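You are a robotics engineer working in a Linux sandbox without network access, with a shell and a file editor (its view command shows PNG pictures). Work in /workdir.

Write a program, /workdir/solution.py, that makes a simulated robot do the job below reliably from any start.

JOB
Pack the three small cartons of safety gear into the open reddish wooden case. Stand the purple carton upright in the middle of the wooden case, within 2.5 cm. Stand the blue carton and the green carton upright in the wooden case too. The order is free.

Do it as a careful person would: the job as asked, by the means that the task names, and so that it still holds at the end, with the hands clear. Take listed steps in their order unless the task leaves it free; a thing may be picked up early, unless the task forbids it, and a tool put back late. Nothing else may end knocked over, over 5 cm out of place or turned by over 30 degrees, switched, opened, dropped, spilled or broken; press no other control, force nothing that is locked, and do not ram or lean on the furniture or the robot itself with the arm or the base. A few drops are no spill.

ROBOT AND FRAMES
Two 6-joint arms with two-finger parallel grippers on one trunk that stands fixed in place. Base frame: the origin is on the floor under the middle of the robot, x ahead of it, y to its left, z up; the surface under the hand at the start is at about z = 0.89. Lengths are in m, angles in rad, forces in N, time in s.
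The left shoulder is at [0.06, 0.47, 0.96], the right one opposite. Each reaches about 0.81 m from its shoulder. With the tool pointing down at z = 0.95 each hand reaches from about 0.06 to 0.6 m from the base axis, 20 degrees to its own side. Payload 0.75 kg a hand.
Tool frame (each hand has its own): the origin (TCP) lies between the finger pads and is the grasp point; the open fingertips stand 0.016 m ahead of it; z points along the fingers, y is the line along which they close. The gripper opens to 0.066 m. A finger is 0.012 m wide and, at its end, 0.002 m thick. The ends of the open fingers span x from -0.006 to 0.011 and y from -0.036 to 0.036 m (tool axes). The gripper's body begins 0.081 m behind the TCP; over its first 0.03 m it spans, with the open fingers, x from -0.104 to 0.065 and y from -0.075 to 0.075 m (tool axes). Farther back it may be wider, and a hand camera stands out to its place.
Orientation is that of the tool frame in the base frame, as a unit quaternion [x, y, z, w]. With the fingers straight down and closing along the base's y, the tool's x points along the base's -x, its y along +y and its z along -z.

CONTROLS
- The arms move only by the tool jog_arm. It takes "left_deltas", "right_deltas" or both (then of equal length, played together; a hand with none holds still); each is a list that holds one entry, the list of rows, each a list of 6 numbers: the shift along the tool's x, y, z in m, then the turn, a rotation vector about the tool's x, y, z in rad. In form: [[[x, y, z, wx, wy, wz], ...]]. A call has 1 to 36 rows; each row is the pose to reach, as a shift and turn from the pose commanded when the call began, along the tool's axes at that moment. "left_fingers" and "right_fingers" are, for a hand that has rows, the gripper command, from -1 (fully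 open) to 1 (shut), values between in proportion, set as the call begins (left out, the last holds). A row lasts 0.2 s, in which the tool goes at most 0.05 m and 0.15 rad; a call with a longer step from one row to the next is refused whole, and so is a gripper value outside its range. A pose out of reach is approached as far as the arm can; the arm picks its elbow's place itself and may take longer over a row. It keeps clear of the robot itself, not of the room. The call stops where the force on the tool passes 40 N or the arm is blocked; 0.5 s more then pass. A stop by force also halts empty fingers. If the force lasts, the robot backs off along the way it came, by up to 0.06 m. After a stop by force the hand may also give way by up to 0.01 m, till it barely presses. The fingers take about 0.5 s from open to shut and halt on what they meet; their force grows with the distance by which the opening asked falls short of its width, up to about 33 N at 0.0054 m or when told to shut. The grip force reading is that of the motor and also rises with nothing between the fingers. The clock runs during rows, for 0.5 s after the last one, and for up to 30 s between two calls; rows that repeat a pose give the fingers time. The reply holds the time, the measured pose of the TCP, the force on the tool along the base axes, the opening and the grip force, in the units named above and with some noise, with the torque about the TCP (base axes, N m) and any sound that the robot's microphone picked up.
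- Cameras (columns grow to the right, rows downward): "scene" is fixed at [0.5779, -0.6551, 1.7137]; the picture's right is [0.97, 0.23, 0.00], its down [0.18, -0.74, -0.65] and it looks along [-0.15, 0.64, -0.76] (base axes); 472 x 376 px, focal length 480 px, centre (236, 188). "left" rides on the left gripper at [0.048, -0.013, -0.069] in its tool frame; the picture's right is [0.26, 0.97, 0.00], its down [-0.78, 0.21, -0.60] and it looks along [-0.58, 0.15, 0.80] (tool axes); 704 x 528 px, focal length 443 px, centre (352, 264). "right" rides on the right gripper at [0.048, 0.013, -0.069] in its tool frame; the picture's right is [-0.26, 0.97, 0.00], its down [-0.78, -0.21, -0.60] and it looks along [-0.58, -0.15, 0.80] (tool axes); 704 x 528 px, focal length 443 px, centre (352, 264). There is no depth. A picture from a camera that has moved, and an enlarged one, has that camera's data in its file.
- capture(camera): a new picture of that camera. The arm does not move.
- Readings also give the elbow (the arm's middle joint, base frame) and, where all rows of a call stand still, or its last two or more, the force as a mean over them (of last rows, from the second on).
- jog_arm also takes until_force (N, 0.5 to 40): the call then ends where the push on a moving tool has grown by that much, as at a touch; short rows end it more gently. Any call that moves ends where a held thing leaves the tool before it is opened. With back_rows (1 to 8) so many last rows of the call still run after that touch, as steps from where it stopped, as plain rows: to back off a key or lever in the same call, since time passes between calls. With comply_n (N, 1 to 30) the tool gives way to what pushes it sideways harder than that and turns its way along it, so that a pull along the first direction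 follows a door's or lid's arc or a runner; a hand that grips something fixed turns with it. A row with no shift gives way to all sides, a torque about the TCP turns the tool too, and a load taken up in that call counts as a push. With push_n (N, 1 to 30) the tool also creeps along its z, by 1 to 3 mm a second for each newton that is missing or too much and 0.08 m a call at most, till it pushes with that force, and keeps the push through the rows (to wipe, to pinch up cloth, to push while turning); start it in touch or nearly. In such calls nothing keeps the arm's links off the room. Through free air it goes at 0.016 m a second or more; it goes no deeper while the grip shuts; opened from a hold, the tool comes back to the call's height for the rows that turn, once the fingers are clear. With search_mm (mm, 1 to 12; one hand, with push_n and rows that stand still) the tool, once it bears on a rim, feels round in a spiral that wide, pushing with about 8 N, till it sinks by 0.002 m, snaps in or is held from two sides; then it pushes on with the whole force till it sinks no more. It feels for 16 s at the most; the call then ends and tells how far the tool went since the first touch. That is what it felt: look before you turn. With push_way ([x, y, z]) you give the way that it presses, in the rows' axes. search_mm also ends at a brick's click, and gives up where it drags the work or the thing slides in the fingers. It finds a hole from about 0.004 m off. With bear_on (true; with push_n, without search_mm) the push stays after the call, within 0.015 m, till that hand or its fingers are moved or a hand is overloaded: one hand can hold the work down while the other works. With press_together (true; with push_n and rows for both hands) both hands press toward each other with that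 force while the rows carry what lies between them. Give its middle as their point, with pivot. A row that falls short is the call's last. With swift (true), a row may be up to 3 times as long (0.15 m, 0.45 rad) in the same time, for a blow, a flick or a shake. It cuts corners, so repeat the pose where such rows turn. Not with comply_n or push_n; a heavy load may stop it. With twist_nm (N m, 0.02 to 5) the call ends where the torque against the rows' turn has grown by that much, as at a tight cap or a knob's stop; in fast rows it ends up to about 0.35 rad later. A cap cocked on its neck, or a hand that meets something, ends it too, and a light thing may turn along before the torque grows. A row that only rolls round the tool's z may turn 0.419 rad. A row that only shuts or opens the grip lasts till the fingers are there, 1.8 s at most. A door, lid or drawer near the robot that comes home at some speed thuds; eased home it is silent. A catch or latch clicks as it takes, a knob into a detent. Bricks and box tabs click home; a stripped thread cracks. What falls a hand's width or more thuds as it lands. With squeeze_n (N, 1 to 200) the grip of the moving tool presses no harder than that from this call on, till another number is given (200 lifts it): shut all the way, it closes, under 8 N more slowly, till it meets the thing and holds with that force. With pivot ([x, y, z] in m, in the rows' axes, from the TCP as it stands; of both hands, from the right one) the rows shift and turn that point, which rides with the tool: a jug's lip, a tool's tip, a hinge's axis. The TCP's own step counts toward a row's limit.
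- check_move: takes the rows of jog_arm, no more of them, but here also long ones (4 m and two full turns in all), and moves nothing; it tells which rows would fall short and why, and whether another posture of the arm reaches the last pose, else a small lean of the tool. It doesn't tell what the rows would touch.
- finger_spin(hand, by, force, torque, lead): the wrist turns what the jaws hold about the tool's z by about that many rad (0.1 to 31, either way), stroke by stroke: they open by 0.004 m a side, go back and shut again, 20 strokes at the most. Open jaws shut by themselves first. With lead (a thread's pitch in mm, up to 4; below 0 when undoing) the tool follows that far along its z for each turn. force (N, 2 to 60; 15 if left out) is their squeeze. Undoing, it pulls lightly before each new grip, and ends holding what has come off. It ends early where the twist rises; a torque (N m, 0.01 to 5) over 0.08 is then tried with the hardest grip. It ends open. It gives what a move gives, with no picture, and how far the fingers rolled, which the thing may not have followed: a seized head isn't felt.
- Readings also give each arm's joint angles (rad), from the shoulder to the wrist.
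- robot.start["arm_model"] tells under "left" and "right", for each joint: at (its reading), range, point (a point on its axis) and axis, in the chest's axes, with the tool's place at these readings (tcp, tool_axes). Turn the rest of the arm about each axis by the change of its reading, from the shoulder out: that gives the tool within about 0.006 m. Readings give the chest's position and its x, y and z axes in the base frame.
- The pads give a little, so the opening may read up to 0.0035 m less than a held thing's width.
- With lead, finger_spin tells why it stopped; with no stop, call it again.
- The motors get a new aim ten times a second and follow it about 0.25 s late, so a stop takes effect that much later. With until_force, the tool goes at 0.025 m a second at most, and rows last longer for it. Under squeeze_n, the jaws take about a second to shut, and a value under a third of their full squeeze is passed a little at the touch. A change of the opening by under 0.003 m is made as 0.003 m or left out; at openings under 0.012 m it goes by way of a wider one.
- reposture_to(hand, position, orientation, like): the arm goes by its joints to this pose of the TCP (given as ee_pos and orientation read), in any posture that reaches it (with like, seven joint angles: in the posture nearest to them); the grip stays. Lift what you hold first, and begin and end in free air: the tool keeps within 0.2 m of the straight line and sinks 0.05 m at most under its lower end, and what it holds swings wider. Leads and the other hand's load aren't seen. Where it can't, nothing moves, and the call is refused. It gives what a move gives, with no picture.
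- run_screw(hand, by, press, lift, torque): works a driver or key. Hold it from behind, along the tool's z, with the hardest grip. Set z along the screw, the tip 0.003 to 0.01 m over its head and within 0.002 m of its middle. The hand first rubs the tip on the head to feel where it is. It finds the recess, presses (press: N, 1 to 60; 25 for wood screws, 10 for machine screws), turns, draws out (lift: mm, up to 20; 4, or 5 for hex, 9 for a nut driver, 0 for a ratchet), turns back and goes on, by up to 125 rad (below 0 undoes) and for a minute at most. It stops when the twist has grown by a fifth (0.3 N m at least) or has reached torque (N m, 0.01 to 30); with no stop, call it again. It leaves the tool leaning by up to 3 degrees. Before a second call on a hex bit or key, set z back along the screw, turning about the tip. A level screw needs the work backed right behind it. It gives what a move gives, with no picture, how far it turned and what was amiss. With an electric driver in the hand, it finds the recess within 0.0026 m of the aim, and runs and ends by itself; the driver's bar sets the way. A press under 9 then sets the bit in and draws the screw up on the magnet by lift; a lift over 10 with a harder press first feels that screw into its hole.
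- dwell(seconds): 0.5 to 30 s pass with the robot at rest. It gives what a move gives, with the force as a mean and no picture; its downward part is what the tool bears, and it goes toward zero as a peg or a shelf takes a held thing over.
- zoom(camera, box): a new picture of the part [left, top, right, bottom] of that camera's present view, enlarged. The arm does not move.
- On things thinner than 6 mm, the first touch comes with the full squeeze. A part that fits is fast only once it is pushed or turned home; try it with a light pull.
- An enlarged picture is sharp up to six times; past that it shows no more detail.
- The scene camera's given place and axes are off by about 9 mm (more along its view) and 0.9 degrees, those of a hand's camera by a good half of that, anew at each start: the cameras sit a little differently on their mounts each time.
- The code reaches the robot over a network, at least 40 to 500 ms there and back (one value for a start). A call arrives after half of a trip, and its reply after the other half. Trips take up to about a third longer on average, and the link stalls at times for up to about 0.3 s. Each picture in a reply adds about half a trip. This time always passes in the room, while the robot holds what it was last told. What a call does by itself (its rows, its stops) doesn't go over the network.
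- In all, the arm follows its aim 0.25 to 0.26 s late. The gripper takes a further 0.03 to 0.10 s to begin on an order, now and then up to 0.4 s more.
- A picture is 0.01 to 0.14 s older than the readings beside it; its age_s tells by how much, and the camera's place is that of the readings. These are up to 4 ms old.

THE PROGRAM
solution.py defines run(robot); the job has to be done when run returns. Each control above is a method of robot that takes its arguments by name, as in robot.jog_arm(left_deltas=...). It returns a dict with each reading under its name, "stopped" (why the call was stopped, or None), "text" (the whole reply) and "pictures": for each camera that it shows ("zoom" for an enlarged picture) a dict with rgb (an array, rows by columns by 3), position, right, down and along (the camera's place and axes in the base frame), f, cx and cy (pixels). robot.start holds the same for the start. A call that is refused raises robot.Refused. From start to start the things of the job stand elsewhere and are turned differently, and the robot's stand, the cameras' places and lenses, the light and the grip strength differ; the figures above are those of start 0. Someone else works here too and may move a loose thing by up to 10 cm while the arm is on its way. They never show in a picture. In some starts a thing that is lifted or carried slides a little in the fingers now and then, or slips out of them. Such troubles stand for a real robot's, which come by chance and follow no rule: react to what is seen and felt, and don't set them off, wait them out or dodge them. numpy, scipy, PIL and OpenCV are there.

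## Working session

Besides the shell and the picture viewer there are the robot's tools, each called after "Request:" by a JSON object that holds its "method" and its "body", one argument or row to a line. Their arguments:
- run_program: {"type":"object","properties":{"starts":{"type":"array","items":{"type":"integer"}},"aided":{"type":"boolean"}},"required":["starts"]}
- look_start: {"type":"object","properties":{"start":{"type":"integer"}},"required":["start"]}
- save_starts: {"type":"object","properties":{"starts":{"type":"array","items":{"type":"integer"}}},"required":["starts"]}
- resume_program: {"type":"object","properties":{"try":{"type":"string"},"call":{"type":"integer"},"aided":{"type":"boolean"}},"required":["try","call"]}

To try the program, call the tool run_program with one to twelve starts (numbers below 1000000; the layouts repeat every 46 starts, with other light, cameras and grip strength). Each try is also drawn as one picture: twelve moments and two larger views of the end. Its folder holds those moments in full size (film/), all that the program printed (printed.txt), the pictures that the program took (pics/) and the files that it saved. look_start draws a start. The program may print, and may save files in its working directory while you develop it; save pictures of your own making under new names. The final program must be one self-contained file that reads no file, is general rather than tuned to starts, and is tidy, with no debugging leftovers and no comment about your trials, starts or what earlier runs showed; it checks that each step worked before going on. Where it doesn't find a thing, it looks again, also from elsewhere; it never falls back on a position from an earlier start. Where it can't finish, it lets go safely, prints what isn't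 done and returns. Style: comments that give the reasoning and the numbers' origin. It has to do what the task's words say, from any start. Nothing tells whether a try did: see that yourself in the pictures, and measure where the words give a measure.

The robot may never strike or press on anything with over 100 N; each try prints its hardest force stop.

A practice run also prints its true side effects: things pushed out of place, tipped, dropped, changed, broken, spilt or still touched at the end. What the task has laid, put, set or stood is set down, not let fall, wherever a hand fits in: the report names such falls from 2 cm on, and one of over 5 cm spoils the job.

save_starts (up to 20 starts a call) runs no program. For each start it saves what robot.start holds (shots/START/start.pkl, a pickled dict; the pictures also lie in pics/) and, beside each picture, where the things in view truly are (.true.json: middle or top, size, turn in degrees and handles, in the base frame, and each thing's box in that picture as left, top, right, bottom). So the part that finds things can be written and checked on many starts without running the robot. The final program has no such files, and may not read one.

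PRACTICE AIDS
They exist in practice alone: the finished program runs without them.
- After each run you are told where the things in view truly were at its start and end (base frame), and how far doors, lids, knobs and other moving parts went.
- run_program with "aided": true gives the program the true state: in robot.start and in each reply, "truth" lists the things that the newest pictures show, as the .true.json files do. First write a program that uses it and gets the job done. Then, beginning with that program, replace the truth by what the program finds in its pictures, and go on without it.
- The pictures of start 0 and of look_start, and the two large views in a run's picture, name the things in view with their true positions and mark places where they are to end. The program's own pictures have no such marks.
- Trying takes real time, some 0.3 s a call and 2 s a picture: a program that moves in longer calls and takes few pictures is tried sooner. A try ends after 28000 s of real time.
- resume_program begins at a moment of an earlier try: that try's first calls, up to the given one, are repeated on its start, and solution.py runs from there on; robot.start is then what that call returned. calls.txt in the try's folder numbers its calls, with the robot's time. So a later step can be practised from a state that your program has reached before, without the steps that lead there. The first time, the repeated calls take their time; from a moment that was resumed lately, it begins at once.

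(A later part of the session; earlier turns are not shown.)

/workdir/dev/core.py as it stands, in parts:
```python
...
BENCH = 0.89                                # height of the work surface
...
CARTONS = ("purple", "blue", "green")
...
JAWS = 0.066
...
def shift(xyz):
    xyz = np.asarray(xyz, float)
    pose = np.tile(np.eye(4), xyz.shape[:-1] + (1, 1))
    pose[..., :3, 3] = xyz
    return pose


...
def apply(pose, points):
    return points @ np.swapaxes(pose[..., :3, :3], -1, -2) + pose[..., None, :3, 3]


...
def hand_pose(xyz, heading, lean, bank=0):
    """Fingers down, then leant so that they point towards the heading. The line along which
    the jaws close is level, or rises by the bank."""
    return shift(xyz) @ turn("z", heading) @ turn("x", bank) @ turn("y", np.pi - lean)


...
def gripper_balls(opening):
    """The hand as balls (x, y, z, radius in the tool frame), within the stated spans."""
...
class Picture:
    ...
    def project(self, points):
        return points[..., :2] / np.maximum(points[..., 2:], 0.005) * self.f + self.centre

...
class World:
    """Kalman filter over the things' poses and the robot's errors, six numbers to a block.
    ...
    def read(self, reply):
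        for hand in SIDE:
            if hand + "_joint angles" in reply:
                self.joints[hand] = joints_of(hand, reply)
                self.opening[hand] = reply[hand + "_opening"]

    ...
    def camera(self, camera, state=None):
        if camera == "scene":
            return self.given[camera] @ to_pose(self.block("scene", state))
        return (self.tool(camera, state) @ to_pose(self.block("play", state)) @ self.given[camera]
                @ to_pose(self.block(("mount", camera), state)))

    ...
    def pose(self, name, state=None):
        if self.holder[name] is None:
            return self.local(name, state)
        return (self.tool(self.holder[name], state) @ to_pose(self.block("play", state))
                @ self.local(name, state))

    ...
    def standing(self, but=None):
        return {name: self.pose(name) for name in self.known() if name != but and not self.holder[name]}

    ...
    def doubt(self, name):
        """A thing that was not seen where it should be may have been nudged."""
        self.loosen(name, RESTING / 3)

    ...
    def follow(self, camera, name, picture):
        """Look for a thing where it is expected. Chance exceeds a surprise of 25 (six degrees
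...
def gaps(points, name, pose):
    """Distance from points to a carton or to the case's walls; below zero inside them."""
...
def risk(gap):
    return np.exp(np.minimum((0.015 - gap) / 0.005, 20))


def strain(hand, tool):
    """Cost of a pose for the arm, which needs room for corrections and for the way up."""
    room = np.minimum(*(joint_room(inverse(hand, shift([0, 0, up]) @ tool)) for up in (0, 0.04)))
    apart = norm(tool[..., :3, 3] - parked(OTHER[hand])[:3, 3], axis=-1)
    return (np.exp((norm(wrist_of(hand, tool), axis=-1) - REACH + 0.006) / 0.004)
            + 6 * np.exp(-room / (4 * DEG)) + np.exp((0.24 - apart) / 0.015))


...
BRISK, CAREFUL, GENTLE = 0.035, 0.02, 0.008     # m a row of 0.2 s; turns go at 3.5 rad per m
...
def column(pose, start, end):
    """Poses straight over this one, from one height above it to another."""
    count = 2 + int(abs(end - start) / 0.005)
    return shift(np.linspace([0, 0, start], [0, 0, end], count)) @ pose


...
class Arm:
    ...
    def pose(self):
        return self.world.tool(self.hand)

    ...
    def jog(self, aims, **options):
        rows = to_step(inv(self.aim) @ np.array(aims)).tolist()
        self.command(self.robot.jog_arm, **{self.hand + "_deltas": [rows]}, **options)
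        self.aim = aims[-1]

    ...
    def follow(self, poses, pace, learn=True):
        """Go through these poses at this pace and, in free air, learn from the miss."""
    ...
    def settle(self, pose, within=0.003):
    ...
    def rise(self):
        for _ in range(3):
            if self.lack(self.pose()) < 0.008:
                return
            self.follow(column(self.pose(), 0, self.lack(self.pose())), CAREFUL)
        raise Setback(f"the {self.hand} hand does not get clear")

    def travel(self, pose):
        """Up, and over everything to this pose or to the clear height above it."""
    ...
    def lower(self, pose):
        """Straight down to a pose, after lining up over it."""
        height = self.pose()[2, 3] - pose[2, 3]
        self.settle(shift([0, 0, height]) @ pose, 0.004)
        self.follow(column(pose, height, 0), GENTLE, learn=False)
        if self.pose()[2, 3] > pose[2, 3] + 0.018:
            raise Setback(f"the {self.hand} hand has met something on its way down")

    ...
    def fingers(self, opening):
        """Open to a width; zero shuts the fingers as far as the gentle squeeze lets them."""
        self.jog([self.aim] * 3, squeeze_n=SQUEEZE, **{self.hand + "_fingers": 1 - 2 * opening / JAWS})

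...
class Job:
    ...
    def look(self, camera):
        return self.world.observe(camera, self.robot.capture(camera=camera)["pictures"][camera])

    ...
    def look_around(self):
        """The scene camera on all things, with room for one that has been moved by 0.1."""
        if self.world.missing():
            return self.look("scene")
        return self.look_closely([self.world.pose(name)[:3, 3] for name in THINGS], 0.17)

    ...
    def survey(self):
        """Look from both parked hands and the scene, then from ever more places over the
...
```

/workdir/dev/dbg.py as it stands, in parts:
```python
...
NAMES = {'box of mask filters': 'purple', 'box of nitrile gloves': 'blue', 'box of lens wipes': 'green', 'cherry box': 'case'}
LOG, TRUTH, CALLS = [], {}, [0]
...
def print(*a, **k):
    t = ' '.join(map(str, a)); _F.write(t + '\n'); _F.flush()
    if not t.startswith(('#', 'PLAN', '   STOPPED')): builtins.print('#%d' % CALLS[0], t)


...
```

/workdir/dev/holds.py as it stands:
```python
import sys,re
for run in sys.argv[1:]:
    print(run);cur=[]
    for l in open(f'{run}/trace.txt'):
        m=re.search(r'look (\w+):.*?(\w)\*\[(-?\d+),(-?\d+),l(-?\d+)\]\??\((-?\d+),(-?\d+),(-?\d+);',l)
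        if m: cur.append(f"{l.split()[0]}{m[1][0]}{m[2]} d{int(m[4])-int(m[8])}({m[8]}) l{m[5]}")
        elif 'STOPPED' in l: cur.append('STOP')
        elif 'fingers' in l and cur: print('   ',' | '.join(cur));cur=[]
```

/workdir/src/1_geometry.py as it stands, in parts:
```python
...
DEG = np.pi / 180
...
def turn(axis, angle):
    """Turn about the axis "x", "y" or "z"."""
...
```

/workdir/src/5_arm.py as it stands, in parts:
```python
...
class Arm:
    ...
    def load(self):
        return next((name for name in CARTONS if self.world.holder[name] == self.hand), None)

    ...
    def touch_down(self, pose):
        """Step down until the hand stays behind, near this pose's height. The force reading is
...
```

Request:
{"method": "run_program", "body": {
  "starts": [28,29,30,31,32,33,34,35,36,41,2,23],
  "aided": true
}}

```text
start 28: the program ran to its end; ended at 217 s after 166 calls; force stops 0; side effects: none; picture: runs/012_start28/film.png
truly, at the start (base frame, m): box of mask filters middle [0.382, -0.051, 0.94], turned 90.0 degrees; cherry box top [0.658, -0.124, 0.9], turned -9.0 degrees; box of nitrile gloves middle [0.378, -0.219, 0.94], turned -41.0 degrees; box of lens wipes middle [0.478, 0.137, 0.94], turned 174.0 degrees; cherry box middle [0.658, -0.124, 0.925], turned -9.0 degrees
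truly, at the end (base frame, m): box of mask filters middle [0.658, -0.123, 0.95], turned 50.0 degrees; cherry box top [0.658, -0.124, 0.9], turned -9.0 degrees; box of nitrile gloves middle [0.631, -0.051, 0.95], turned 21.0 degrees; box of lens wipes middle [0.606, -0.196, 0.95], turned -10.0 degrees; hex bolt middle [0.397, 0.548, 0.898], turned 40.0 degrees; sanding blank middle [0.59, 0.504, 0.905], turned 70.0 degrees; cedar offcut middle [0.298, 0.75, 0.899], turned 87.0 degrees
truly, parts that move: tailstock crank turns from 0 (shut) to 1440 (open) degrees: 0 at the start, 0 to 0 on the way, 0 at the end
#166 All cartons are packed.

start 29: the program ran to its end; ended at 174 s after 124 calls; force stops 0; side effects: none; picture: runs/012_start29/film.png
truly, at the start (base frame, m): box of mask filters middle [0.315, -0.064, 0.94], turned 90.0 degrees; cherry box top [0.609, -0.016, 0.9], turned -13.0 degrees; box of nitrile gloves middle [0.478, -0.288, 0.94], turned -26.0 degrees; box of lens wipes middle [0.304, 0.126, 0.94], turned -140.0 degrees; cherry box middle [0.609, -0.016, 0.925], turned -13.0 degrees
truly, at the end (base frame, m): box of mask filters middle [0.608, -0.014, 0.95], turned 62.0 degrees; cherry box top [0.609, -0.016, 0.9], turned -13.0 degrees; box of nitrile gloves middle [0.637, -0.085, 0.95], turned 61.0 degrees; box of lens wipes middle [0.587, 0.07, 0.95], turned -14.0 degrees; sanding blank middle [0.59, 0.483, 0.905], turned 70.0 degrees; wrench middle [0.389, -0.68, 0.893], turned 20.0 degrees
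#124 All cartons are packed.

start 30: the program ran to its end; ended at 154 s after 128 calls; force stops 0; side effects: none; picture: runs/012_start30/film.png
truly, at the start (base frame, m): box of mask filters middle [0.319, 0.044, 0.94], turned 90.0 degrees; cherry box top [0.588, -0.014, 0.9], turned 138.0 degrees; box of nitrile gloves middle [0.322, -0.078, 0.94], turned 38.0 degrees; box of lens wipes middle [0.382, 0.054, 0.94], turned 88.0 degrees; cherry box middle [0.588, -0.014, 0.925], turned 138.0 degrees
truly, at the end (base frame, m): box of mask filters middle [0.586, -0.015, 0.95], turned 153.0 degrees; cherry box top [0.588, -0.014, 0.9], turned 138.0 degrees; box of nitrile gloves middle [0.558, -0.094, 0.95], turned 48.0 degrees; box of lens wipes middle [0.64, 0.044, 0.95], turned 154.0 degrees; hex bolt middle [0.397, 0.648, 0.898], turned 40.0 degrees; sanding blank middle [0.553, 0.52, 0.905], turned 70.0 degrees
#128 All cartons are packed.

start 31: the program ran to its end; ended at 146 s after 126 calls; force stops 0; side effects: none; picture: runs/012_start31/film.png
truly, at the start (base frame, m): box of mask filters middle [0.305, -0.043, 0.94], turned 90.0 degrees; cherry box top [0.646, 0.118, 0.9], turned -171.0 degrees; box of nitrile gloves middle [0.307, -0.206, 0.94], turned 116.0 degrees; box of lens wipes middle [0.41, 0.088, 0.94], turned -27.0 degrees; cherry box middle [0.646, 0.118, 0.925], turned -171.0 degrees
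truly, at the end (base frame, m): box of mask filters middle [0.647, 0.115, 0.95], turned 129.0 degrees; cherry box top [0.646, 0.118, 0.9], turned -171.0 degrees; box of nitrile gloves middle [0.676, 0.19, 0.95], turned 129.0 degrees; box of lens wipes middle [0.598, 0.189, 0.95], turned -36.0 degrees; sanding blank middle [0.59, 0.57, 0.905], turned 70.0 degrees
#126 All cartons are packed.

start 32: the program ran to its end; ended at 158 s after 125 calls; force stops 0; side effects: none; picture: runs/012_start32/film.png
truly, at the start (base frame, m): box of mask filters middle [0.416, -0.103, 0.94], turned 90.0 degrees; cherry box top [0.591, -0.003, 0.9], turned 10.0 degrees; box of nitrile gloves middle [0.331, -0.093, 0.94], turned -167.0 degrees; box of lens wipes middle [0.376, 0.132, 0.94], turned 38.0 degrees; cherry box middle [0.591, -0.003, 0.925], turned 10.0 degrees
truly, at the end (base frame, m): box of mask filters middle [0.592, -0.005, 0.95], turned 131.0 degrees; cherry box top [0.591, -0.003, 0.9], turned 10.0 degrees; box of nitrile gloves middle [0.567, -0.089, 0.95], turned -171.0 degrees; box of lens wipes middle [0.599, 0.068, 0.95], turned -49.0 degrees; hex bolt middle [0.447, 0.698, 0.898], turned 40.0 degrees; sanding blank middle [0.589, 0.57, 0.905], turned 70.0 degrees
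#125 All cartons are packed.

start 33: the program ran to its end; ended at 130 s after 121 calls; force stops 0; side effects: none; picture: runs/012_start33/film.png
truly, at the start (base frame, m): box of mask filters middle [0.396, 0.146, 0.94], turned 90.0 degrees; cherry box top [0.605, 0.02, 0.9], turned 86.0 degrees; box of nitrile gloves middle [0.33, -0.083, 0.94], turned -13.0 degrees; box of lens wipes middle [0.468, 0.355, 0.94], turned -73.0 degrees; cherry box middle [0.605, 0.02, 0.925], turned 86.0 degrees
truly, at the end (base frame, m): box of mask filters middle [0.603, 0.018, 0.95], turned 146.0 degrees; cherry box top [0.605, 0.02, 0.9], turned 86.0 degrees; box of nitrile gloves middle [0.532, -0.014, 0.95], turned -18.0 degrees; box of lens wipes middle [0.527, 0.064, 0.95], turned -33.0 degrees
#121 All cartons are packed.

start 34: the program ran to its end; ended at 152 s after 124 calls; force stops 0; side effects: none; picture: runs/012_start34/film.png
truly, at the start (base frame, m): box of mask filters middle [0.267, 0.021, 0.94], turned 90.0 degrees; cherry box top [0.47, 0.097, 0.9], turned -133.0 degrees; box of nitrile gloves middle [0.332, -0.169, 0.94], turned -134.0 degrees; box of lens wipes middle [0.266, 0.17, 0.94], turned 90.0 degrees; cherry box middle [0.47, 0.097, 0.925], turned -133.0 degrees; sanding blank middle [0.446, 0.62, 0.905], turned 70.0 degrees
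truly, at the end (base frame, m): box of mask filters middle [0.468, 0.097, 0.95], turned 137.0 degrees; cherry box top [0.47, 0.097, 0.9], turned -133.0 degrees; box of nitrile gloves middle [0.495, 0.02, 0.95], turned -134.0 degrees; box of lens wipes middle [0.385, 0.117, 0.95], turned -133.0 degrees; sanding blank middle [0.446, 0.62, 0.905], turned 70.0 degrees; cherry box middle [0.47, 0.097, 0.925], turned -133.0 degrees
#124 All cartons are packed.

start 35: the program ran to its end; ended at 157 s after 124 calls; force stops 0; side effects: none; picture: runs/012_start35/film.png
truly, at the start (base frame, m): box of mask filters middle [0.464, -0.011, 0.94], turned 90.0 degrees; cherry box top [0.672, -0.048, 0.9], turned 2.0 degrees; box of nitrile gloves middle [0.391, -0.341, 0.94], turned 30.0 degrees; box of lens wipes middle [0.35, 0.0, 0.94], turned -160.0 degrees; cherry box middle [0.672, -0.048, 0.925], turned 2.0 degrees
truly, at the end (base frame, m): box of mask filters middle [0.657, -0.046, 0.95], turned 16.0 degrees; box of nitrile gloves middle [0.643, -0.116, 0.95], turned 31.0 degrees; box of lens wipes middle [0.63, 0.03, 0.95], turned 167.0 degrees; sanding blank middle [0.64, 0.435, 0.905], turned 70.0 degrees
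#124 All cartons are packed.

start 36: the program ran to its end; ended at 342 s after 283 calls; force stops 0; side effects: none; picture: runs/012_start36/film.png
truly, at the start (base frame, m): box of mask filters middle [0.375, 0.143, 0.94], turned 90.0 degrees; cherry box top [0.693, 0.081, 0.9], turned -167.0 degrees; box of nitrile gloves middle [0.427, -0.101, 0.94], turned 89.0 degrees; box of lens wipes middle [0.281, 0.062, 0.94], turned -177.0 degrees; cherry box middle [0.693, 0.081, 0.925], turned -167.0 degrees
truly, at the end (base frame, m): box of mask filters middle [0.69, 0.079, 0.95], turned 133.0 degrees; box of nitrile gloves middle [0.672, -0.006, 0.95], turned 57.0 degrees; box of lens wipes middle [0.637, 0.149, 0.95], turned -167.0 degrees; wrench middle [0.389, -0.68, 0.893], turned 20.0 degrees
#283 All cartons are packed.

start 41: the program ran to its end; ended at 132 s after 120 calls; force stops 0; side effects: none; picture: runs/012_start41/film.png
truly, at the start (base frame, m): box of mask filters middle [0.304, 0.089, 0.94], turned 90.0 degrees; cherry box top [0.639, 0.003, 0.9], turned 124.0 degrees; box of nitrile gloves middle [0.368, -0.034, 0.94], turned -113.0 degrees; box of lens wipes middle [0.381, 0.086, 0.94], turned 153.0 degrees; cherry box middle [0.639, 0.003, 0.925], turned 124.0 degrees
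truly, at the end (base frame, m): box of mask filters middle [0.629, 0.004, 0.95], turned 124.0 degrees; cherry box top [0.639, 0.003, 0.9], turned 125.0 degrees; box of nitrile gloves middle [0.59, -0.064, 0.95], turned -146.0 degrees; box of lens wipes middle [0.551, -0.009, 0.95], turned 125.0 degrees; wrench middle [0.389, -0.68, 0.893], turned 20.0 degrees; sanding blank middle [0.59, 0.556, 0.905], turned 70.0 degrees
#120 All cartons are packed.

start 2: the program ran to its end; ended at 134 s after 115 calls; force stops 0; side effects: box nitrile gloves tipped; picture: runs/012_start2/film.png
truly, at the start (base frame, m): box of mask filters middle [0.353, 0.04, 0.94], turned 90.0 degrees; cherry box top [0.595, 0.016, 0.9], turned -159.0 degrees; box of nitrile gloves middle [0.484, -0.228, 0.94], turned -160.0 degrees; box of lens wipes middle [0.41, 0.06, 0.94], turned 90.0 degrees; cherry box middle [0.595, 0.016, 0.925], turned -159.0 degrees
truly, at the end (base frame, m): box of mask filters middle [0.582, 0.014, 0.95], turned 21.0 degrees; box of nitrile gloves middle [0.431, -0.144, 0.91], turned 176.0 degrees; box of lens wipes middle [0.539, 0.08, 0.95], turned 172.0 degrees; wrench middle [0.389, -0.68, 0.893], turned 20.0 degrees; sanding blank middle [0.59, 0.51, 0.905], turned 70.0 degrees
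#108 Trying anew: the right arm was stopped in row 8 (right hand): the held thing left the tool; the commanded pose is now the measured one
#115 Not done: blue not packed.

start 23: the program ran to its end; ended at 177 s after 124 calls; force stops 0; side effects: none; picture: runs/012_start23/film.png
truly, at the start (base frame, m): box of mask filters middle [0.291, 0.131, 0.94], turned 90.0 degrees; cherry box top [0.612, 0.145, 0.9], turned 23.0 degrees; box of nitrile gloves middle [0.413, -0.08, 0.94], turned -156.0 degrees; box of lens wipes middle [0.32, 0.303, 0.94], turned -59.0 degrees; cherry box middle [0.612, 0.145, 0.925], turned 23.0 degrees
truly, at the end (base frame, m): box of mask filters middle [0.61, 0.146, 0.95], turned 158.0 degrees; cherry box top [0.612, 0.145, 0.9], turned 23.0 degrees; box of nitrile gloves middle [0.605, 0.057, 0.95], turned -157.0 degrees; box of lens wipes middle [0.614, 0.221, 0.95], turned -52.0 degrees
#124 All cartons are packed.
```

```bash
cd /workdir; python dev/holds.py runs/012_start* | cut -c1-330 | sed 's/ | #[0-9]*[lrs][a-zA-Z]/ |/g'; tail -42 runs/012_start2/trace.txt | cut -c1-190
```

```text
runs/012_start2
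    #24lP d41(-2) l60 | d41(-2) l59 | d41(-2) l59 | d40(1) l60 | d41(0) l59 | d41(0) l59 | d33(1) l63 | d33(1) l64 | d35(1) l63
    #64rG d24(2) l31 | d25(1) l31 | d24(-0) l30 | d24(1) l30 | d23(2) l30 | d23(1) l30 | d24(-2) l31 | d23(-1) l31 | d24(-1) l31
    STOP
runs/012_start23
    #26lB d25(2) l75 | d26(1) l75 | d25(1) l75 | d24(1) l74 | d25(1) l74 | d25(1) l74 | d24(1) l75 | d23(1) l75 | d24(2) l75
    #65rp d43(-0) l30 | d45(0) l30 | d45(0) l30 | d44(2) l30 | d45(1) l30 | d45(1) l30 | d43(0) l30 | d42(0) l30 | d42(1) l30
    #100rg d42(0) l30 | d42(1) l29 | d42(1) l30 | d42(2) l30 | d42(1) l30 | d42(2) l30 | d42(1) l30 | d42(1) l30 | d41(2) l30
runs/012_start28
    #23lP d42(1) l49 | d43(-0) l50 | d44(-1) l49 | d41(1) l50 | d40(2) l50 | d41(1) l50 | d41(0) l50 | d41(0) l50 | d41(-0) l50
    #60lb d30(-1) l50 | d31(-1) l51 | d30(-0) l50 | d26(0) l50 | d26(1) l50 | d27(2) l50 | d28(-0) l51 | d28(1) l51 | d28(1) l51
    #101rG d36(-2) l31 | d36(-2) l31 | d36(-1) l31 | d34(1) l32 | d35(2) l32 | d35(-0) l31 | d34(2) l30 | d34(1) l31 | d33(2) l31
    #138lG d33(-0) l29 | d35(-1) l30 | d34(-1) l29 | d33(0) l30 | d33(0) l30 | d33(1) l30 | d35(-2) l29 | d35(0) l30 | d35(0) l30
runs/012_start29
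    #23lp d45(-1) l60 | d46(-1) l61 | d46(1) l60 | d43(1) l59 | d43(1) l59 | d43(1) l59 | d44(0) l59 | d44(0) l59 | d44(1) l59
    #57lB d37(-1) l50 | d36(-0) l50 | d38(-2) l50 | d34(1) l50 | d34(1) l50 | d35(1) l50 | d34(0) l51 | d35(0) l51 | d34(1) l51
    #96rg d33(3) l40 | d34(1) l42 | d35(-1) l43 | d33(1) l43 | d32(1) l43 | d34(0) l43 | d33(1) l43 | d33(-1) l44 | d34(-0) l44
runs/012_start30
    #24rg d19(1) l50 | d20(-1) l52 | d20(-1) l52 | d18(2) l52 | d19(2) l52 | d18(1) l52 | d14(3) l54 | d13(4) l54 | d13(3) l54
    #64rp d26(1) l50 | d26(1) l50 | d26(-0) l52 | d21(2) l54 | d21(2) l54 | d21(3) l54 | d22(0) l55 | d21(1) l55 | d23(1) l55
    #103lb d37(6) l30 | d38(-1) l30 | d38(-1) l28 | d34(0) l28 | d35(-1) l28 | d36(0) l28 | d34(-1) l29 | d33(-0) l29 | d35(1) l29
runs/012_start31
    #23rp d43(-1) l50 | d43(2) l50 | d44(2) l50 | d42(1) l50 | d41(2) l50 | d42(2) l50 | d42(1) l49 | d41(3) l49 | d41(3) l49
    #60rb d32(1) l49 | d32(1) l49 | d33(0) l49 | d32(2) l49 | d32(3) l49 | d31(2) l49 | d31(-0) l49 | d32(1) l49 | d32(1) l49
    #100rg d40(1) l30 | d40(1) l29 | d41(1) l29 | d40(0) l30 | d40(1) l30 | d40(1) l30 | d42(-1) l31 | d41(0) l31 | d41(-0) l30
runs/012_start32
    #24lb d32(-1) l41 | d31(-1) l40 | d31(-0) l41 | d28(1) l40 | d28(2) l40 | d31(1) l40 | d31(-1) l41 | d30(1) l40 | d31(1) l40
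    #63rP d40(-1) l48 | d39(-0) l48 | d40(-1) l48 | d40(3) l49 | d40(2) l49 | d40(2) l49 | d40(0) l49 | d40(0) l49 | d39(0) l49
    #99rg d35(0) l40 | d35(0) l40 | d35(0) l40 | d35(1) l40 | d35(1) l40 | d34(1) l40 | d35(-0) l40 | d34(2) l41 | d34(1) l40
runs/012_start33
    #23rP d42(2) l52 | d41(2) l52 | d42(2) l51 | d40(3) l50 | d41(2) l50 | d41(2) l50 | d43(0) l52 | d42(1) l52 | d42(1) l52
    #59rB d36(-2) l51 | d35(-2) l51 | d35(-1) l51 | d33(1) l51 | d33(1) l51 | d33(1) l51 | d34(-1) l51 | d34(-0) l51 | d34(0) l50
    #94rG d37(-2) l29 | d37(-2) l29 | d38(-2) l30 | d36(0) l30 | d36(3) l30 | d35(1) l29 | d36(-1) l30 | d36(-1) l30 | d36(0) l30
runs/012_start34
    #24rp d33(7) l15 | d34(8) l15 | d33(7) l15 | d35(2) l15 | d34(3) l15 | d34(3) l15 | d33(1) l14 | d33(2) l15 | d33(2) l15
    #58rg d35(-1) l15 | d35(9) l16 | d36(10) l16 | d35(11) l16 | d34(4) l15 | d34(1) l15 | d34(1) l15 | d34(5) l16 | d33(2) l14
    #100lb d45(-0) l29 | d46(0) l29 | d46(-1) l29 | d44(0) l29 | d44(1) l30 | d43(2) l30 | d44(1) l30 | d43(2) l30 | d44(1) l30
runs/012_start35
    #23lP d39(0) l60 | d39(0) l60 | d40(-1) l60 | d38(-1) l60 | d37(-1) l60 | d38(-0) l60 | d38(-0) l60 | d38(-0) l60 | d38(0) l60
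    #60lb d36(-0) l40 | d37(0) l39 | d37(0) l39 | d36(-0) l39 | d37(-1) l39 | d37(0) l39 | d36(-1) l39 | d35(-1) l39 | d36(0) l40
    #100rG d30(0) l59 | d30(-0) l60 | d31(-1) l59 | d28(2) l60 | d28(1) l59 | d28(2) l59 | d29(-2) l59 | d27(-0) l59 | d28(1) l59
runs/012_start36
    #23lB d28(1) l74 | d28(2) l76 | d28(2) l76 | d27(1) l77 | d27(1) l77 | d28(2) l77 | d26(2) l76 | d26(2) l76 | d27(3) l76
    #65lB d26(0) l76 | d25(1) l77 | d27(0) l77 | d25(1) l76 | d25(1) l77 | d25(2) l77 | d26(1) l76 | d26(1) l76 | d25(2) l76
    #104lB d31(-1) l75 | d30(-0) l75 | d31(1) l76 | d30(0) l76 | d29(1) l76 | d30(2) l75 | d32(0) l75 | d32(0) l75 | d30(2) l75
    #139lB d29(-1) l75 | d31(-2) l76 | d32(-1) l76 | d32(1) l76 | d32(1) l76 | d32(-0) l76 | d29(-0) l75 | d29(-0) l75 | d29(2) l75
    #175lB d26(-1) l75 | d27(-1) l76 | d27(0) l77 | d23(-0) l77 | d22(1) l77 | d24(2) l76 | d23(1) l77 | d23(1) l77 | d24(2) l76
    #216rp d43(-0) l60 | d44(-2) l60 | d44(0) l60 | d44(0) l60 | d44(0) l60 | d44(0) l60 | d44(-1) l61 | d44(-1) l61 | d44(-0) l60
    #256rg d37(-1) l50 | d37(-2) l50 | d36(-1) l50 | d35(1) l50 | d35(1) l50 | d35(1) l50 | d34(-2) l50 | d34(-0) l50 | d34(1) l50
runs/012_start41
    #22rp d41(-0) l60 | d42(-1) l60 | d42(0) l60 | d41(2) l60 | d42(1) l60 | d42(-0) l60 | d39(2) l61 | d40(2) l61 | d39(3) l60
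    #60lB d44(-0) l40 | d44(0) l40 | d43(1) l40 | d43(1) l40 | d43(1) l40 | d43(1) l40 | d42(-1) l40 | d41(0) l40 | d42(1) l40
    #95rG d35(-0) l50 | d36(-0) l50 | d36(-1) l50 | d35(1) l49 | d37(0) l49 | d35(-0) l49 | d36(-2) l49 | d36(-1) l49 | d35(0) l49
#77 look left: c(2,8,-1;1) p(2,8,0;1) b(6,6,0;1) G*[0,23,l31](1,7,-1;-0)  cal lr 0.1s
#78   l t93 n1 to [540  87 999] miss [ 1.1  1.3 -2.8] 0.5deg F[ 19 -19   3] open 38.5 q4 66
#79   l t94 n4 to [540  87 989] miss [0.2 0.2 2.8] 0.4deg F[ 23 -22   4] open 38.5 q4 63 nl
#80   l t95 n1 to [540  87 985] miss [-0.4 -0.4 -1.6] 0.1deg F[-4  4  2] open 38.5 q4 63 nl
#81   l t96 n1 to [540  87 978] miss [-0.4 -0.4 -0.8] 0.0deg F[ 4 -5  8] open 38.5 q4 61 nl
#82   l t97 n1 to [540  87 971] miss [ 1.1 -1.3  5.3] 0.9deg F[ 11 -12  15] open 38.5 q4 60 nl
#83   l t98 n1 to [540  87 974] miss [ 0.7 -0.6  2.5] 0.6deg F[-13  13  -3] open 38.5 q4 61 nl
#84   l t99 fingers 66 -> 65.5 force 0.1
#85   l t101 n15 to [ 541   88 1043] miss [0.7 0.2 3.8] 0.6deg F[ 2 -2 -6] open 65.5 q4 67
#86   l t102 n60 to [ 473   94 1070] miss [0.3 1.2 2.9] 0.6deg F[ 13 -13   3] open 65.5 q4 81
#87 look scene: C(2,8,-1;1) P(2,8,0;1) B(6,6,0;1) G(1,6,-0;0)  cal lr 0.1s
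#88 look left: C(2,8,-1;1) P(2,8,0;1) b(6,6,0;1) G(1,7,0;1)  cal lr 0.1s
PLAN blue right lean 40 d33 b15 to (-30,-70) cost 0.7/2.1 0.3s
#89   l t107 n60 to [ 280  380 1150] miss [2.8 1.1 0.6] 0.2deg F[ 9 -2  6] open 65.5 q4 83
#90   r t109 n60 to [ 425 -247 1070] miss [-0.1 -6.4 -2.3] 1.2deg F[-13  -8  -9] open 65.5 q4 82
#91   r t110 fingers 66 -> 65.5 force 0.1
#92 look scene: C(2,8,-1;1) P(2,8,0;1) B(6,6,0;1) G(1,7,0;1)  cal lr 0.1s
#93 look right: C(2,8,-1;1) p(2,8,0;1) B(6,6,0;1) g(1,7,0;1)  cal lr 0.1s
#94   r t112 n60 to [ 476 -228 1042] miss [-2.1  0.4  0.7] 0.2deg F[16  8  4] open 65.5 q4 42
#95 look scene: C(2,8,-1;1) P(2,8,0;1) B(6,6,0;1) G(0,7,0;1)  cal lr 0.1s
#96 look right: C(2,8,-1;1) p(2,8,0;1) B(6,6,0;1) g(0,7,0;1)  cal lr 0.1s
#97   r t114 n5 to [ 476 -228 1025] miss [ 4.3 -4.1 -3.8] 0.7deg F[1 1 7] open 65.5 q4 39 nl
#98 look right: C(2,8,-1;1) p(2,8,0;1) B(6,6,0;1) g(0,7,0;1)  cal lr 0.1s
#99   r t116 fingers 66 -> 65.5 force 0.1
#100   r t116 n1 to [ 476 -228 1021] miss [ 2.9 -1.3 -0.5] 0.2deg F[16  8  3] open 65.5 q4 38
#101   r t119 n14 to [ 476 -228  957] miss [-2.6  1.8 -5.4] 0.8deg F[2 2 8] open 65.5 q4 27 nl
#102 look right: c(2,8,-1;1) p(2,8,0;1) B(6,6,0;1) g(0,7,0;1)  cal lr 0.1s
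#103   r t120 n1 to [ 476 -228  957] miss [ 4.3 -5.   3.8] 1.0deg F[-1  0 -9] open 65.5 q4 28
#104   r t121 n1 to [ 476 -228  957] miss [-0.4  0.1  2.4] 0.9deg F[14  8  1] open 65.5 q4 27
#105   r t122 n1 to [ 476 -228  957] miss [-0.6 -0.2 -3.2] 0.9deg F[0 1 6] open 65.5 q4 27
#106   r t122 n1 to [ 476 -228  957] miss [-0.7  1.6 -2.2] 0.5deg F[  0  -3 -10] open 65.5 q4 27
#107   r t124 fingers 0 -> 38.5 force 15.0
   STOPPED stopped in row 8 (right hand): the held thing left the tool; the commanded pose is now the measured one
Trying anew: the right arm was stopped in row 8 (right hand): the held thing left the tool; the commanded pose is now the measured one
#109   r t129 fingers 55 -> 55.4 force 0.2
#111   r t132 n60 to [ 280 -380 1150] miss [ 2.   0.6 -0.9] 0.6deg F[9 2 9] open 55.4 q4 87
#112   r t133 fingers 66 -> 66.0 force 0.1
#113 look left: C<597,24,924> P(2,8,0;1) g(0,7,0;1)  cal lr 0.1s
#114 look right: C<597,24,924> P(2,8,0;1) B(5,6,-0;81)LYING g(1,7,0;1)  cal lr 0.3s
#115 look scene: C<597,24,924> P(2,8,0;1) B(5,5,-0;-78)LYING G(1,7,0;1)  cal lr 0.1s
PLAN none
Not done: blue not packed.
```

```bash
cd /workdir && grep -E "PLAN|Trying|slid" runs/012_start36/trace.txt runs/012_start28/trace.txt runs/012_start2/trace.txt| cut -c1-150
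```

```text
runs/012_start36/trace.txt:PLAN blue right lean 75 d26 b15 to (-40,-80) cost 0.1/10.4 1.2s
runs/012_start36/trace.txt:PLAN blue right lean 76 d30 b17 to (-269,-95) cost 0.0/0.2 0.7s
runs/012_start36/trace.txt:PLAN blue right lean 75 d26 b15 to (-40,-80) cost 0.1/9.3 1.3s
runs/012_start36/trace.txt:PLAN blue right lean 77 d27 b14 to (-269,-96) cost 0.0/0.2 0.8s
runs/012_start36/trace.txt:PLAN blue right lean 75 d26 b15 to (-40,-80) cost 0.1/8.9 1.2s
runs/012_start36/trace.txt:PLAN blue right lean 76 d32 b18 to (-269,-96) cost 0.0/0.2 0.7s
runs/012_start36/trace.txt:PLAN blue right lean 75 d26 b15 to (-40,-80) cost 0.1/8.7 1.2s
runs/012_start36/trace.txt:PLAN blue right lean 76 d31 b17 to (-269,-97) cost 0.0/0.2 0.9s
runs/012_start36/trace.txt:PLAN blue right lean 75 d26 b15 to (-40,-80) cost 0.1/8.5 1.4s
runs/012_start36/trace.txt:PLAN blue right lean 77 d27 b15 to (-40,-80) cost 0.0/10.8 0.6s
runs/012_start36/trace.txt:PLAN purple left lean 60 d40 b15 to (0,0) cost 0.0/5.8 0.5s
runs/012_start36/trace.txt:PLAN purple left lean 60 d44 b19 to (0,0) cost 0.0/9.9 0.1s
runs/012_start36/trace.txt:PLAN green left lean 50 d33 b15 to (-40,80) cost 0.0/3.5 0.1s
runs/012_start36/trace.txt:PLAN green left lean 50 d35 b17 to (-40,80) cost 0.0/5.0 0.1s
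runs/012_start36/trace.txt:PLAN none
runs/012_start36/trace.txt:PLAN none
runs/012_start28/trace.txt:PLAN purple right lean 50 d40 b-0 to (-0,0) cost 0.4/1.0 1.9s
runs/012_start28/trace.txt:PLAN purple right lean 49 d43 b-1 to (-0,0) cost 0.0/1.7 1.2s
runs/012_start28/trace.txt:PLAN blue right lean 50 d26 b15 to (40,-60) cost 0.0/5.6 1.2s
runs/012_start28/trace.txt:PLAN blue right lean 50 d30 b16 to (40,-70) cost 0.0/5.3 0.7s
runs/012_start28/trace.txt:PLAN green left lean 30 d40 b-0 to (257,-40) cost 0.0/0.0 0.5s
runs/012_start28/trace.txt:PLAN green left lean 31 d35 b-2 to (262,-75) cost 0.0/0.0 0.8s
runs/012_start28/trace.txt:PLAN green right lean 30 d33 b15 to (40,80) cost 0.0/2.4 0.2s
runs/012_start28/trace.txt:PLAN green right lean 29 d33 b12 to (40,80) cost 0.0/2.5 0.2s
runs/012_start28/trace.txt:PLAN none
runs/012_start28/trace.txt:PLAN none
runs/012_start2/trace.txt:PLAN purple right lean 60 d40 b15 to (-12,0) cost 25.0/3.7 2.9s
runs/012_start2/trace.txt:PLAN purple right lean 59 d39 b14 to (-12,0) cost 0.0/4.4 1.1s
runs/012_start2/trace.txt:PLAN green left lean 30 d26 b-0 to (-30,80) cost 1.1/3.2 1.1s
runs/012_start2/trace.txt:PLAN green left lean 30 d24 b-1 to (-30,80) cost 0.0/3.2 0.6s
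runs/012_start2/trace.txt:PLAN blue right lean 40 d33 b15 to (-30,-70) cost 0.7/2.1 0.3s
runs/012_start2/trace.txt:Trying anew: the right arm was stopped in row 8 (right hand): the held thing left the tool; the commanded pose is now the me
runs/012_start2/trace.txt:PLAN none
```

View /workdir/runs/012_start2/film.png

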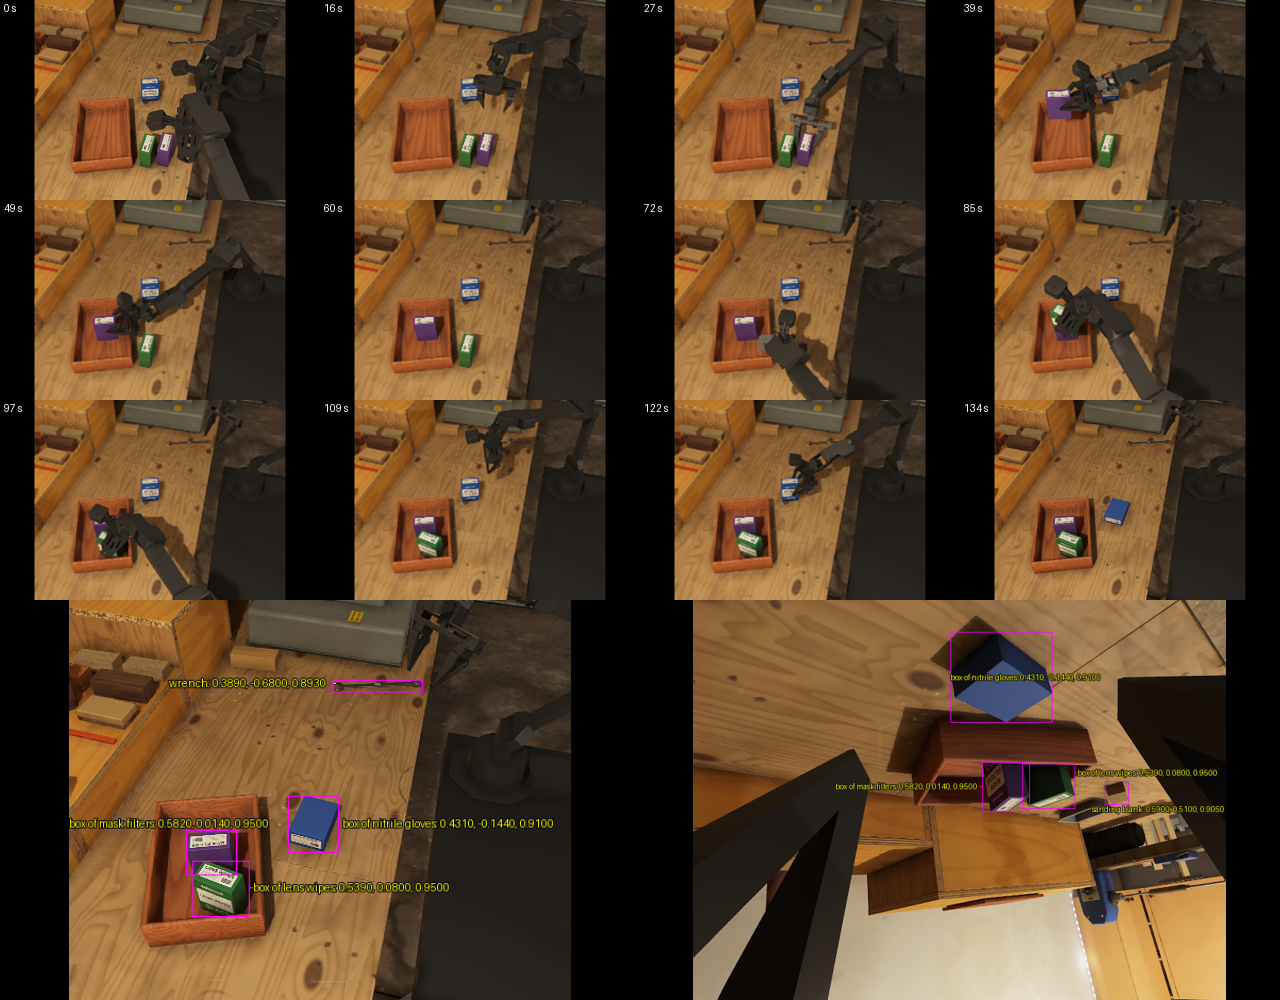

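```bash
cd /workdir && sed -n 104,120p runs/012_start2/calls.txt | cut -c1-160; python - <<'EOF'
import pickle
L=pickle.load(open('runs/012_start2/log.pkl','rb'))
print(L[108][2]['text']);print(L[115][2]['truth']); print(L[115][2].keys())
EOF
ls runs/012_start2/pics | tail -8
```

```text
104 120.6 s jog_arm
105 121.5 s jog_arm
106 122.2 s jog_arm
107 124.3 s jog_arm
108 127.2 s jog_arm
109 128.8 s jog_arm
110 129.6 s reposture_to
111 131.8 s jog_arm
112 133.2 s jog_arm
113 133.3 s capture
114 133.6 s capture
115 134.1 s zoom
t: 127.2
left_ee_pos: [0.2838, 0.3801, 1.1507]
left_orientation: [0.475, 0.827, -0.113, 0.278]
left_ft_force: [0.0, -0.5, 2.1]
left_wrist_torque: [0.14, 0.19, -0.04]
left_opening: 0.0655
left_grip_force: 0.0
left_joint angles: [0.0, -0.656, 0.0, 1.957, 0.469, 1.45, -1.007]
left_elbow: [-0.076, 0.47, 1.2339]
right_ee_pos: [0.471, -0.2356, 1.0969]
right_orientation: [-0.152, 0.936, 0.068, 0.309]
right_ft_force: [0.3, 0.4, 1.3]
right_wrist_torque: [-0.06, 0.05, -0.04]
right_opening: 0.0
right_grip_force: 0.0
right_joint angles: [0.565, -0.014, 0.0, 1.599, -0.138, 0.927, 0.29]
right_elbow: [0.1071, -0.4401, 1.2611]
right joints allow a turn about the tool's z of: [2.618, -3.316]
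chest position: [-0.0002, -0.0001, 0.9599]
chest axes: [[1.0, 0.0, 0.0], [0.0, 1.0, 0.0], [0.0, 0.0, 1.0]]
stopped in row 8 (right hand): the held thing left the tool; the commanded pose is now the measured one
[{'name': 'box of mask filters', 'centre': [0.582, 0.014, 0.95], 'size': [0.075, 0.04, 0.1], 'yaw': 21.0, 'tilt': 0, 'foot_top_z': [0.9, 1.0]}, {'name': 'cherry box', 'top': [0.595, 0.016, 0.9], 'size': [0.18, 0.26], 'yaw': -159.0}, {'name': 'box of nitrile gloves', 'centre': [0.431, -0.144, 0.91], 'size': [0.075, 0.04, 0.1], 'yaw': 176.0, 'tilt': 90, 'foot_top_z': [0.89, 0.93]}, {'name': 'box of lens wipes', 'centre': [0.539, 0.08, 0.95], 'size': [0.075, 0.04, 0.1], 'yaw': 172.0, 'tilt': 0, 'foot_top_z': [0.9, 1.0]}, {'name': 'wrench', 'centre': [0.389, -0.68, 0.893], 'size': [0.248, 0.036, 0.006], 'yaw': 20.0, 'tilt': 0, 'foot_top_z': [0.89, 0.896]}, {'name': 'sanding blank', 'centre': [0.59, 0.51, 0.905], 'size': [0.1, 0.045, 0.03], 'yaw': 70.0, 'tilt': 0, 'foot_top_z': [0.89, 0.92]}]
dict_keys(['stopped', 'text', '1.60 times; it has an f, cx and cy of its own', 'truth', 'pictures'])
121_right.json
121_right.png
134_left.json
134_left.png
135_right.json
135_right.png
136_zoom.json
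136_zoom.png
```

```bash
cd /workdir && cat > dev/exp0.py <<'EOF'


# ================================================================ experiment harness (not final)
def resume_job(robot):
    st = dict(robot.start); st['pictures'] = {c: robot.capture(camera=c)['pictures'][c] for c in ('scene', 'left', 'right')}
    robot.start = st
    for n in CARTONS: pass
    old = World.__init__
    def init(s, start):
        old(s, start)
        for n in CARTONS: s.lying[n] = 0.9
    World.__init__ = init
    job = Job(robot)
    return job


def truth_line(tag):
    r = LOG[-1][2]
    print(tag, [(NAMES[x['name']], x['centre'], x['yaw'], x['tilt']) for x in r.get('truth') or [] if x['name'] in NAMES and 'centre' in x and x.get('tilt', 0) > 2])
EOF
cat > dev/exp1.py <<'EOF'

def _run(robot):
    job = resume_job(robot); W = job.world; job.survey()
    name = next(n for n in CARTONS if abs(W.pose(n)[2, 2]) < .5); hand = 'right'; arm = job.arms[hand]
    for squeeze, a in ((8, 0.032), (16, 0.032)):
        P = W.pose(name); best = None
        for sx, sz, flip in itertools.product((1, -1), (1, -1), (0, np.pi)):
            corner = apply(P, np.array([[sx * 0.0375, 0, sz * 0.05]]))[0]
            inward = -(sx * P[:3, 0] + sz * P[:3, 2]) / np.sqrt(2)
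            tcp = corner + inward * (a / np.sqrt(2) - 0.005); tcp[2] = BENCH + 0.026
            T = hand_pose(tcp, np.arctan2(inward[1], inward[0]) + flip, 0)
            b = gripper_balls(JAWS); c = strain(hand, T) + sum(risk((gaps(apply(T, b[:, :3]), n, p) - b[:, 3]).min()) for n, p in W.standing(but=name).items())
            if best is None or c < best[0]: best = c, T
        T = best[1]; print('cost', best[0]); L = inv(P) @ T
        arm.travel(T); arm.fingers(JAWS); job.look_around(); job.look(hand)
        T = W.pose(name) @ L
        arm.lower(shift([0, 0, 0.04]) @ T); job.look(hand)
        T = W.pose(name) @ L
        arm.lower(T); job.look(hand); arm.settle(W.pose(name) @ L, 0.002)
        arm.jog([arm.aim] * 3, squeeze_n=squeeze, **{hand + '_fingers': 1.0}); r = LOG[-1][2]
        print('PINCH', squeeze, r[hand + '_opening'], r[hand + '_grip_force'])
        robot.capture(camera=hand); truth_line('after pinch')
        if r[hand + '_opening'] > 0.015:
            try:
                arm.follow(column(arm.pose(), 0, 0.03), GENTLE, learn=False); robot.capture(camera='scene'); truth_line('lifted'); print(W.opening[hand])
                arm.follow(column(arm.pose(), 0, -0.03), GENTLE, learn=False)
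            except Setback as e: print(e)
        arm.fingers(JAWS); W.doubt(name); W.doubt(name); arm.rise(); job.survey()
EOF
cat > dev/mkx.sh <<'EOF'
#!/bin/bash
cd /workdir; cat src/[0-9]_*.py > dev/core.py; cat dev/core.py dev/dbg.py dev/exp0.py $1 > solution.py; python -c "import ast;ast.parse(open('/workdir/solution.py').read())"
EOF
bash dev/mkx.sh dev/exp1.py
```

```text
(no output)
```

Request:
{"method": "resume_program", "body": {
  "try": "012_start2",
  "call": 112,
  "aided": true
}}

```text
start 2: the program ran to its end; ended at 184 s after 45 calls; force stops 0; side effects: box nitrile gloves tipped; picture: runs/013_start2/film.png
truly, at the start (base frame, m): box of mask filters middle [0.353, 0.04, 0.94], turned 90.0 degrees; cherry box top [0.595, 0.016, 0.9], turned -159.0 degrees; box of nitrile gloves middle [0.484, -0.228, 0.94], turned -160.0 degrees; box of lens wipes middle [0.41, 0.06, 0.94], turned 90.0 degrees; cherry box middle [0.595, 0.016, 0.925], turned -159.0 degrees
truly, at the end (base frame, m): box of mask filters middle [0.582, 0.014, 0.95], turned 21.0 degrees; box of nitrile gloves middle [0.475, -0.1, 0.91], turned 179.0 degrees; box of lens wipes middle [0.539, 0.08, 0.95], turned 172.0 degrees; sanding blank middle [0.59, 0.51, 0.905], turned 70.0 degrees; wrench middle [0.389, -0.68, 0.893], turned 20.0 degrees
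#6 cost 0.00021943062814687136
#18 PINCH 8 0.0009 0.9
#19 after pinch [('blue', [0.45, -0.126, 0.91], 177.0, 90)]
#25 cost 0.0034387872431406335
#38 PINCH 16 0.0 15.9
#39 after pinch [('blue', [0.475, -0.1, 0.91], 179.0, 90)]
```

```bash
cd /workdir && cat > dev/exp1.py <<'EOF'

def _run(robot):
    job = resume_job(robot); W = job.world; job.survey()
    name = next(n for n in CARTONS if abs(W.pose(n)[2, 2]) < .5); hand = 'right'; arm = job.arms[hand]
    eps, press, opening, lean = 0.005, 0.010, 0.04, 25 * DEG
    def frame():
        P = W.pose(name); o = P[:3, 2] * -np.sign(P[1, 2])          # outward: the end that faces -y
        edge = P[:3, 3] + o * 0.05; edge[2] = BENCH
        return shift(edge) @ turn('z', np.arctan2(-o[1], -o[0]))     # x inward
    def tool(theta, d):
        c = apply(turn('y', -theta), np.array([[eps, 0, 0.04 - d]]))[0]
        return frame() @ hand_pose(c, 0, lean) @ shift([-0.0076, 0, -0.0164])
    T = tool(0, 0)
    arm.travel(T); arm.fingers(JAWS); job.look_around(); job.look(hand)
    arm.lower(tool(0, -0.03)); job.look(hand); job.look_around(); arm.fingers(opening)
    arm.lower(tool(0, -0.008)); job.look(hand); arm.settle(tool(0, -0.008), 0.002)
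    print('touch', arm.touch_down(tool(0, 0)))
    robot.capture(camera=hand)
    th = np.arange(0, 81, 10)
    def depth(t): return np.interp(t, [0, 30, 60, 90], [press, press, 0.004, 0])
    for a, b in zip(th[:-1], th[1:]):
        arm.follow(np.array([tool(t * DEG, depth(t)) for t in np.linspace(a, b, 5)]), 0.004, learn=False)
        robot.zoom(camera='scene', box=ZB(job, W.pose(name)[:3, 3])); truth_line('theta %d' % b)
    arm.follow(np.array([frame() @ shift([-d, 0, d / 2]) @ inv(frame()) @ tool(80 * DEG, 0) for d in np.linspace(0, 0.03, 8)]), GENTLE, learn=False)
    arm.rise(); robot.capture(camera='scene'); truth_line('end')

def ZB(job, p):
    u = job.frame.project(apply(inv(job.world.camera('scene')), np.array([p])))[0]
    return [int(max(u[0] - 60, 0)), int(max(u[1] - 60, 0)), int(min(u[0] + 60, 472)), int(min(u[1] + 45, 376))]
EOF
bash dev/mkx.sh dev/exp1.py
```

```text
(no output)
```

Request:
{"method": "resume_program", "body": {
  "try": "012_start2",
  "call": 112,
  "aided": true
}}

```text
start 2: the program ran to its end; ended at 166 s after 40 calls; force stops 0; side effects: box nitrile gloves tipped; picture: runs/014_start2/film.png
truly, at the start (base frame, m): box of mask filters middle [0.353, 0.04, 0.94], turned 90.0 degrees; cherry box top [0.595, 0.016, 0.9], turned -159.0 degrees; box of nitrile gloves middle [0.484, -0.228, 0.94], turned -160.0 degrees; box of lens wipes middle [0.41, 0.06, 0.94], turned 90.0 degrees; cherry box middle [0.595, 0.016, 0.925], turned -159.0 degrees
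truly, at the end (base frame, m): box of mask filters middle [0.582, 0.014, 0.95], turned 21.0 degrees; box of nitrile gloves middle [0.433, -0.128, 0.91], turned 176.0 degrees; box of lens wipes middle [0.539, 0.08, 0.95], turned 172.0 degrees; cherry box middle [0.595, 0.016, 0.925], turned -159.0 degrees; sanding blank middle [0.59, 0.51, 0.905], turned 70.0 degrees; wrench middle [0.389, -0.68, 0.893], turned 20.0 degrees
#20 touch 7.991719271349673e-05
#23 theta 10 [('blue', [0.432, -0.143, 0.912], 176.0, 87)]
#25 theta 20 [('blue', [0.432, -0.147, 0.92], 176.0, 78)]
#27 theta 30 [('blue', [0.431, -0.153, 0.927], 176.0, 68)]
#29 theta 40 [('blue', [0.431, -0.158, 0.932], 176.0, 61)]
#31 theta 50 [('blue', [0.431, -0.166, 0.937], 176.0, 49)]
#33 theta 60 [('blue', [0.433, -0.128, 0.91], 176.0, 90)]
#35 theta 70 [('blue', [0.433, -0.128, 0.91], 176.0, 90)]
#37 theta 80 [('blue', [0.433, -0.128, 0.91], 176.0, 90)]
#40 end [('blue', [0.433, -0.128, 0.91], 176.0, 90)]
```

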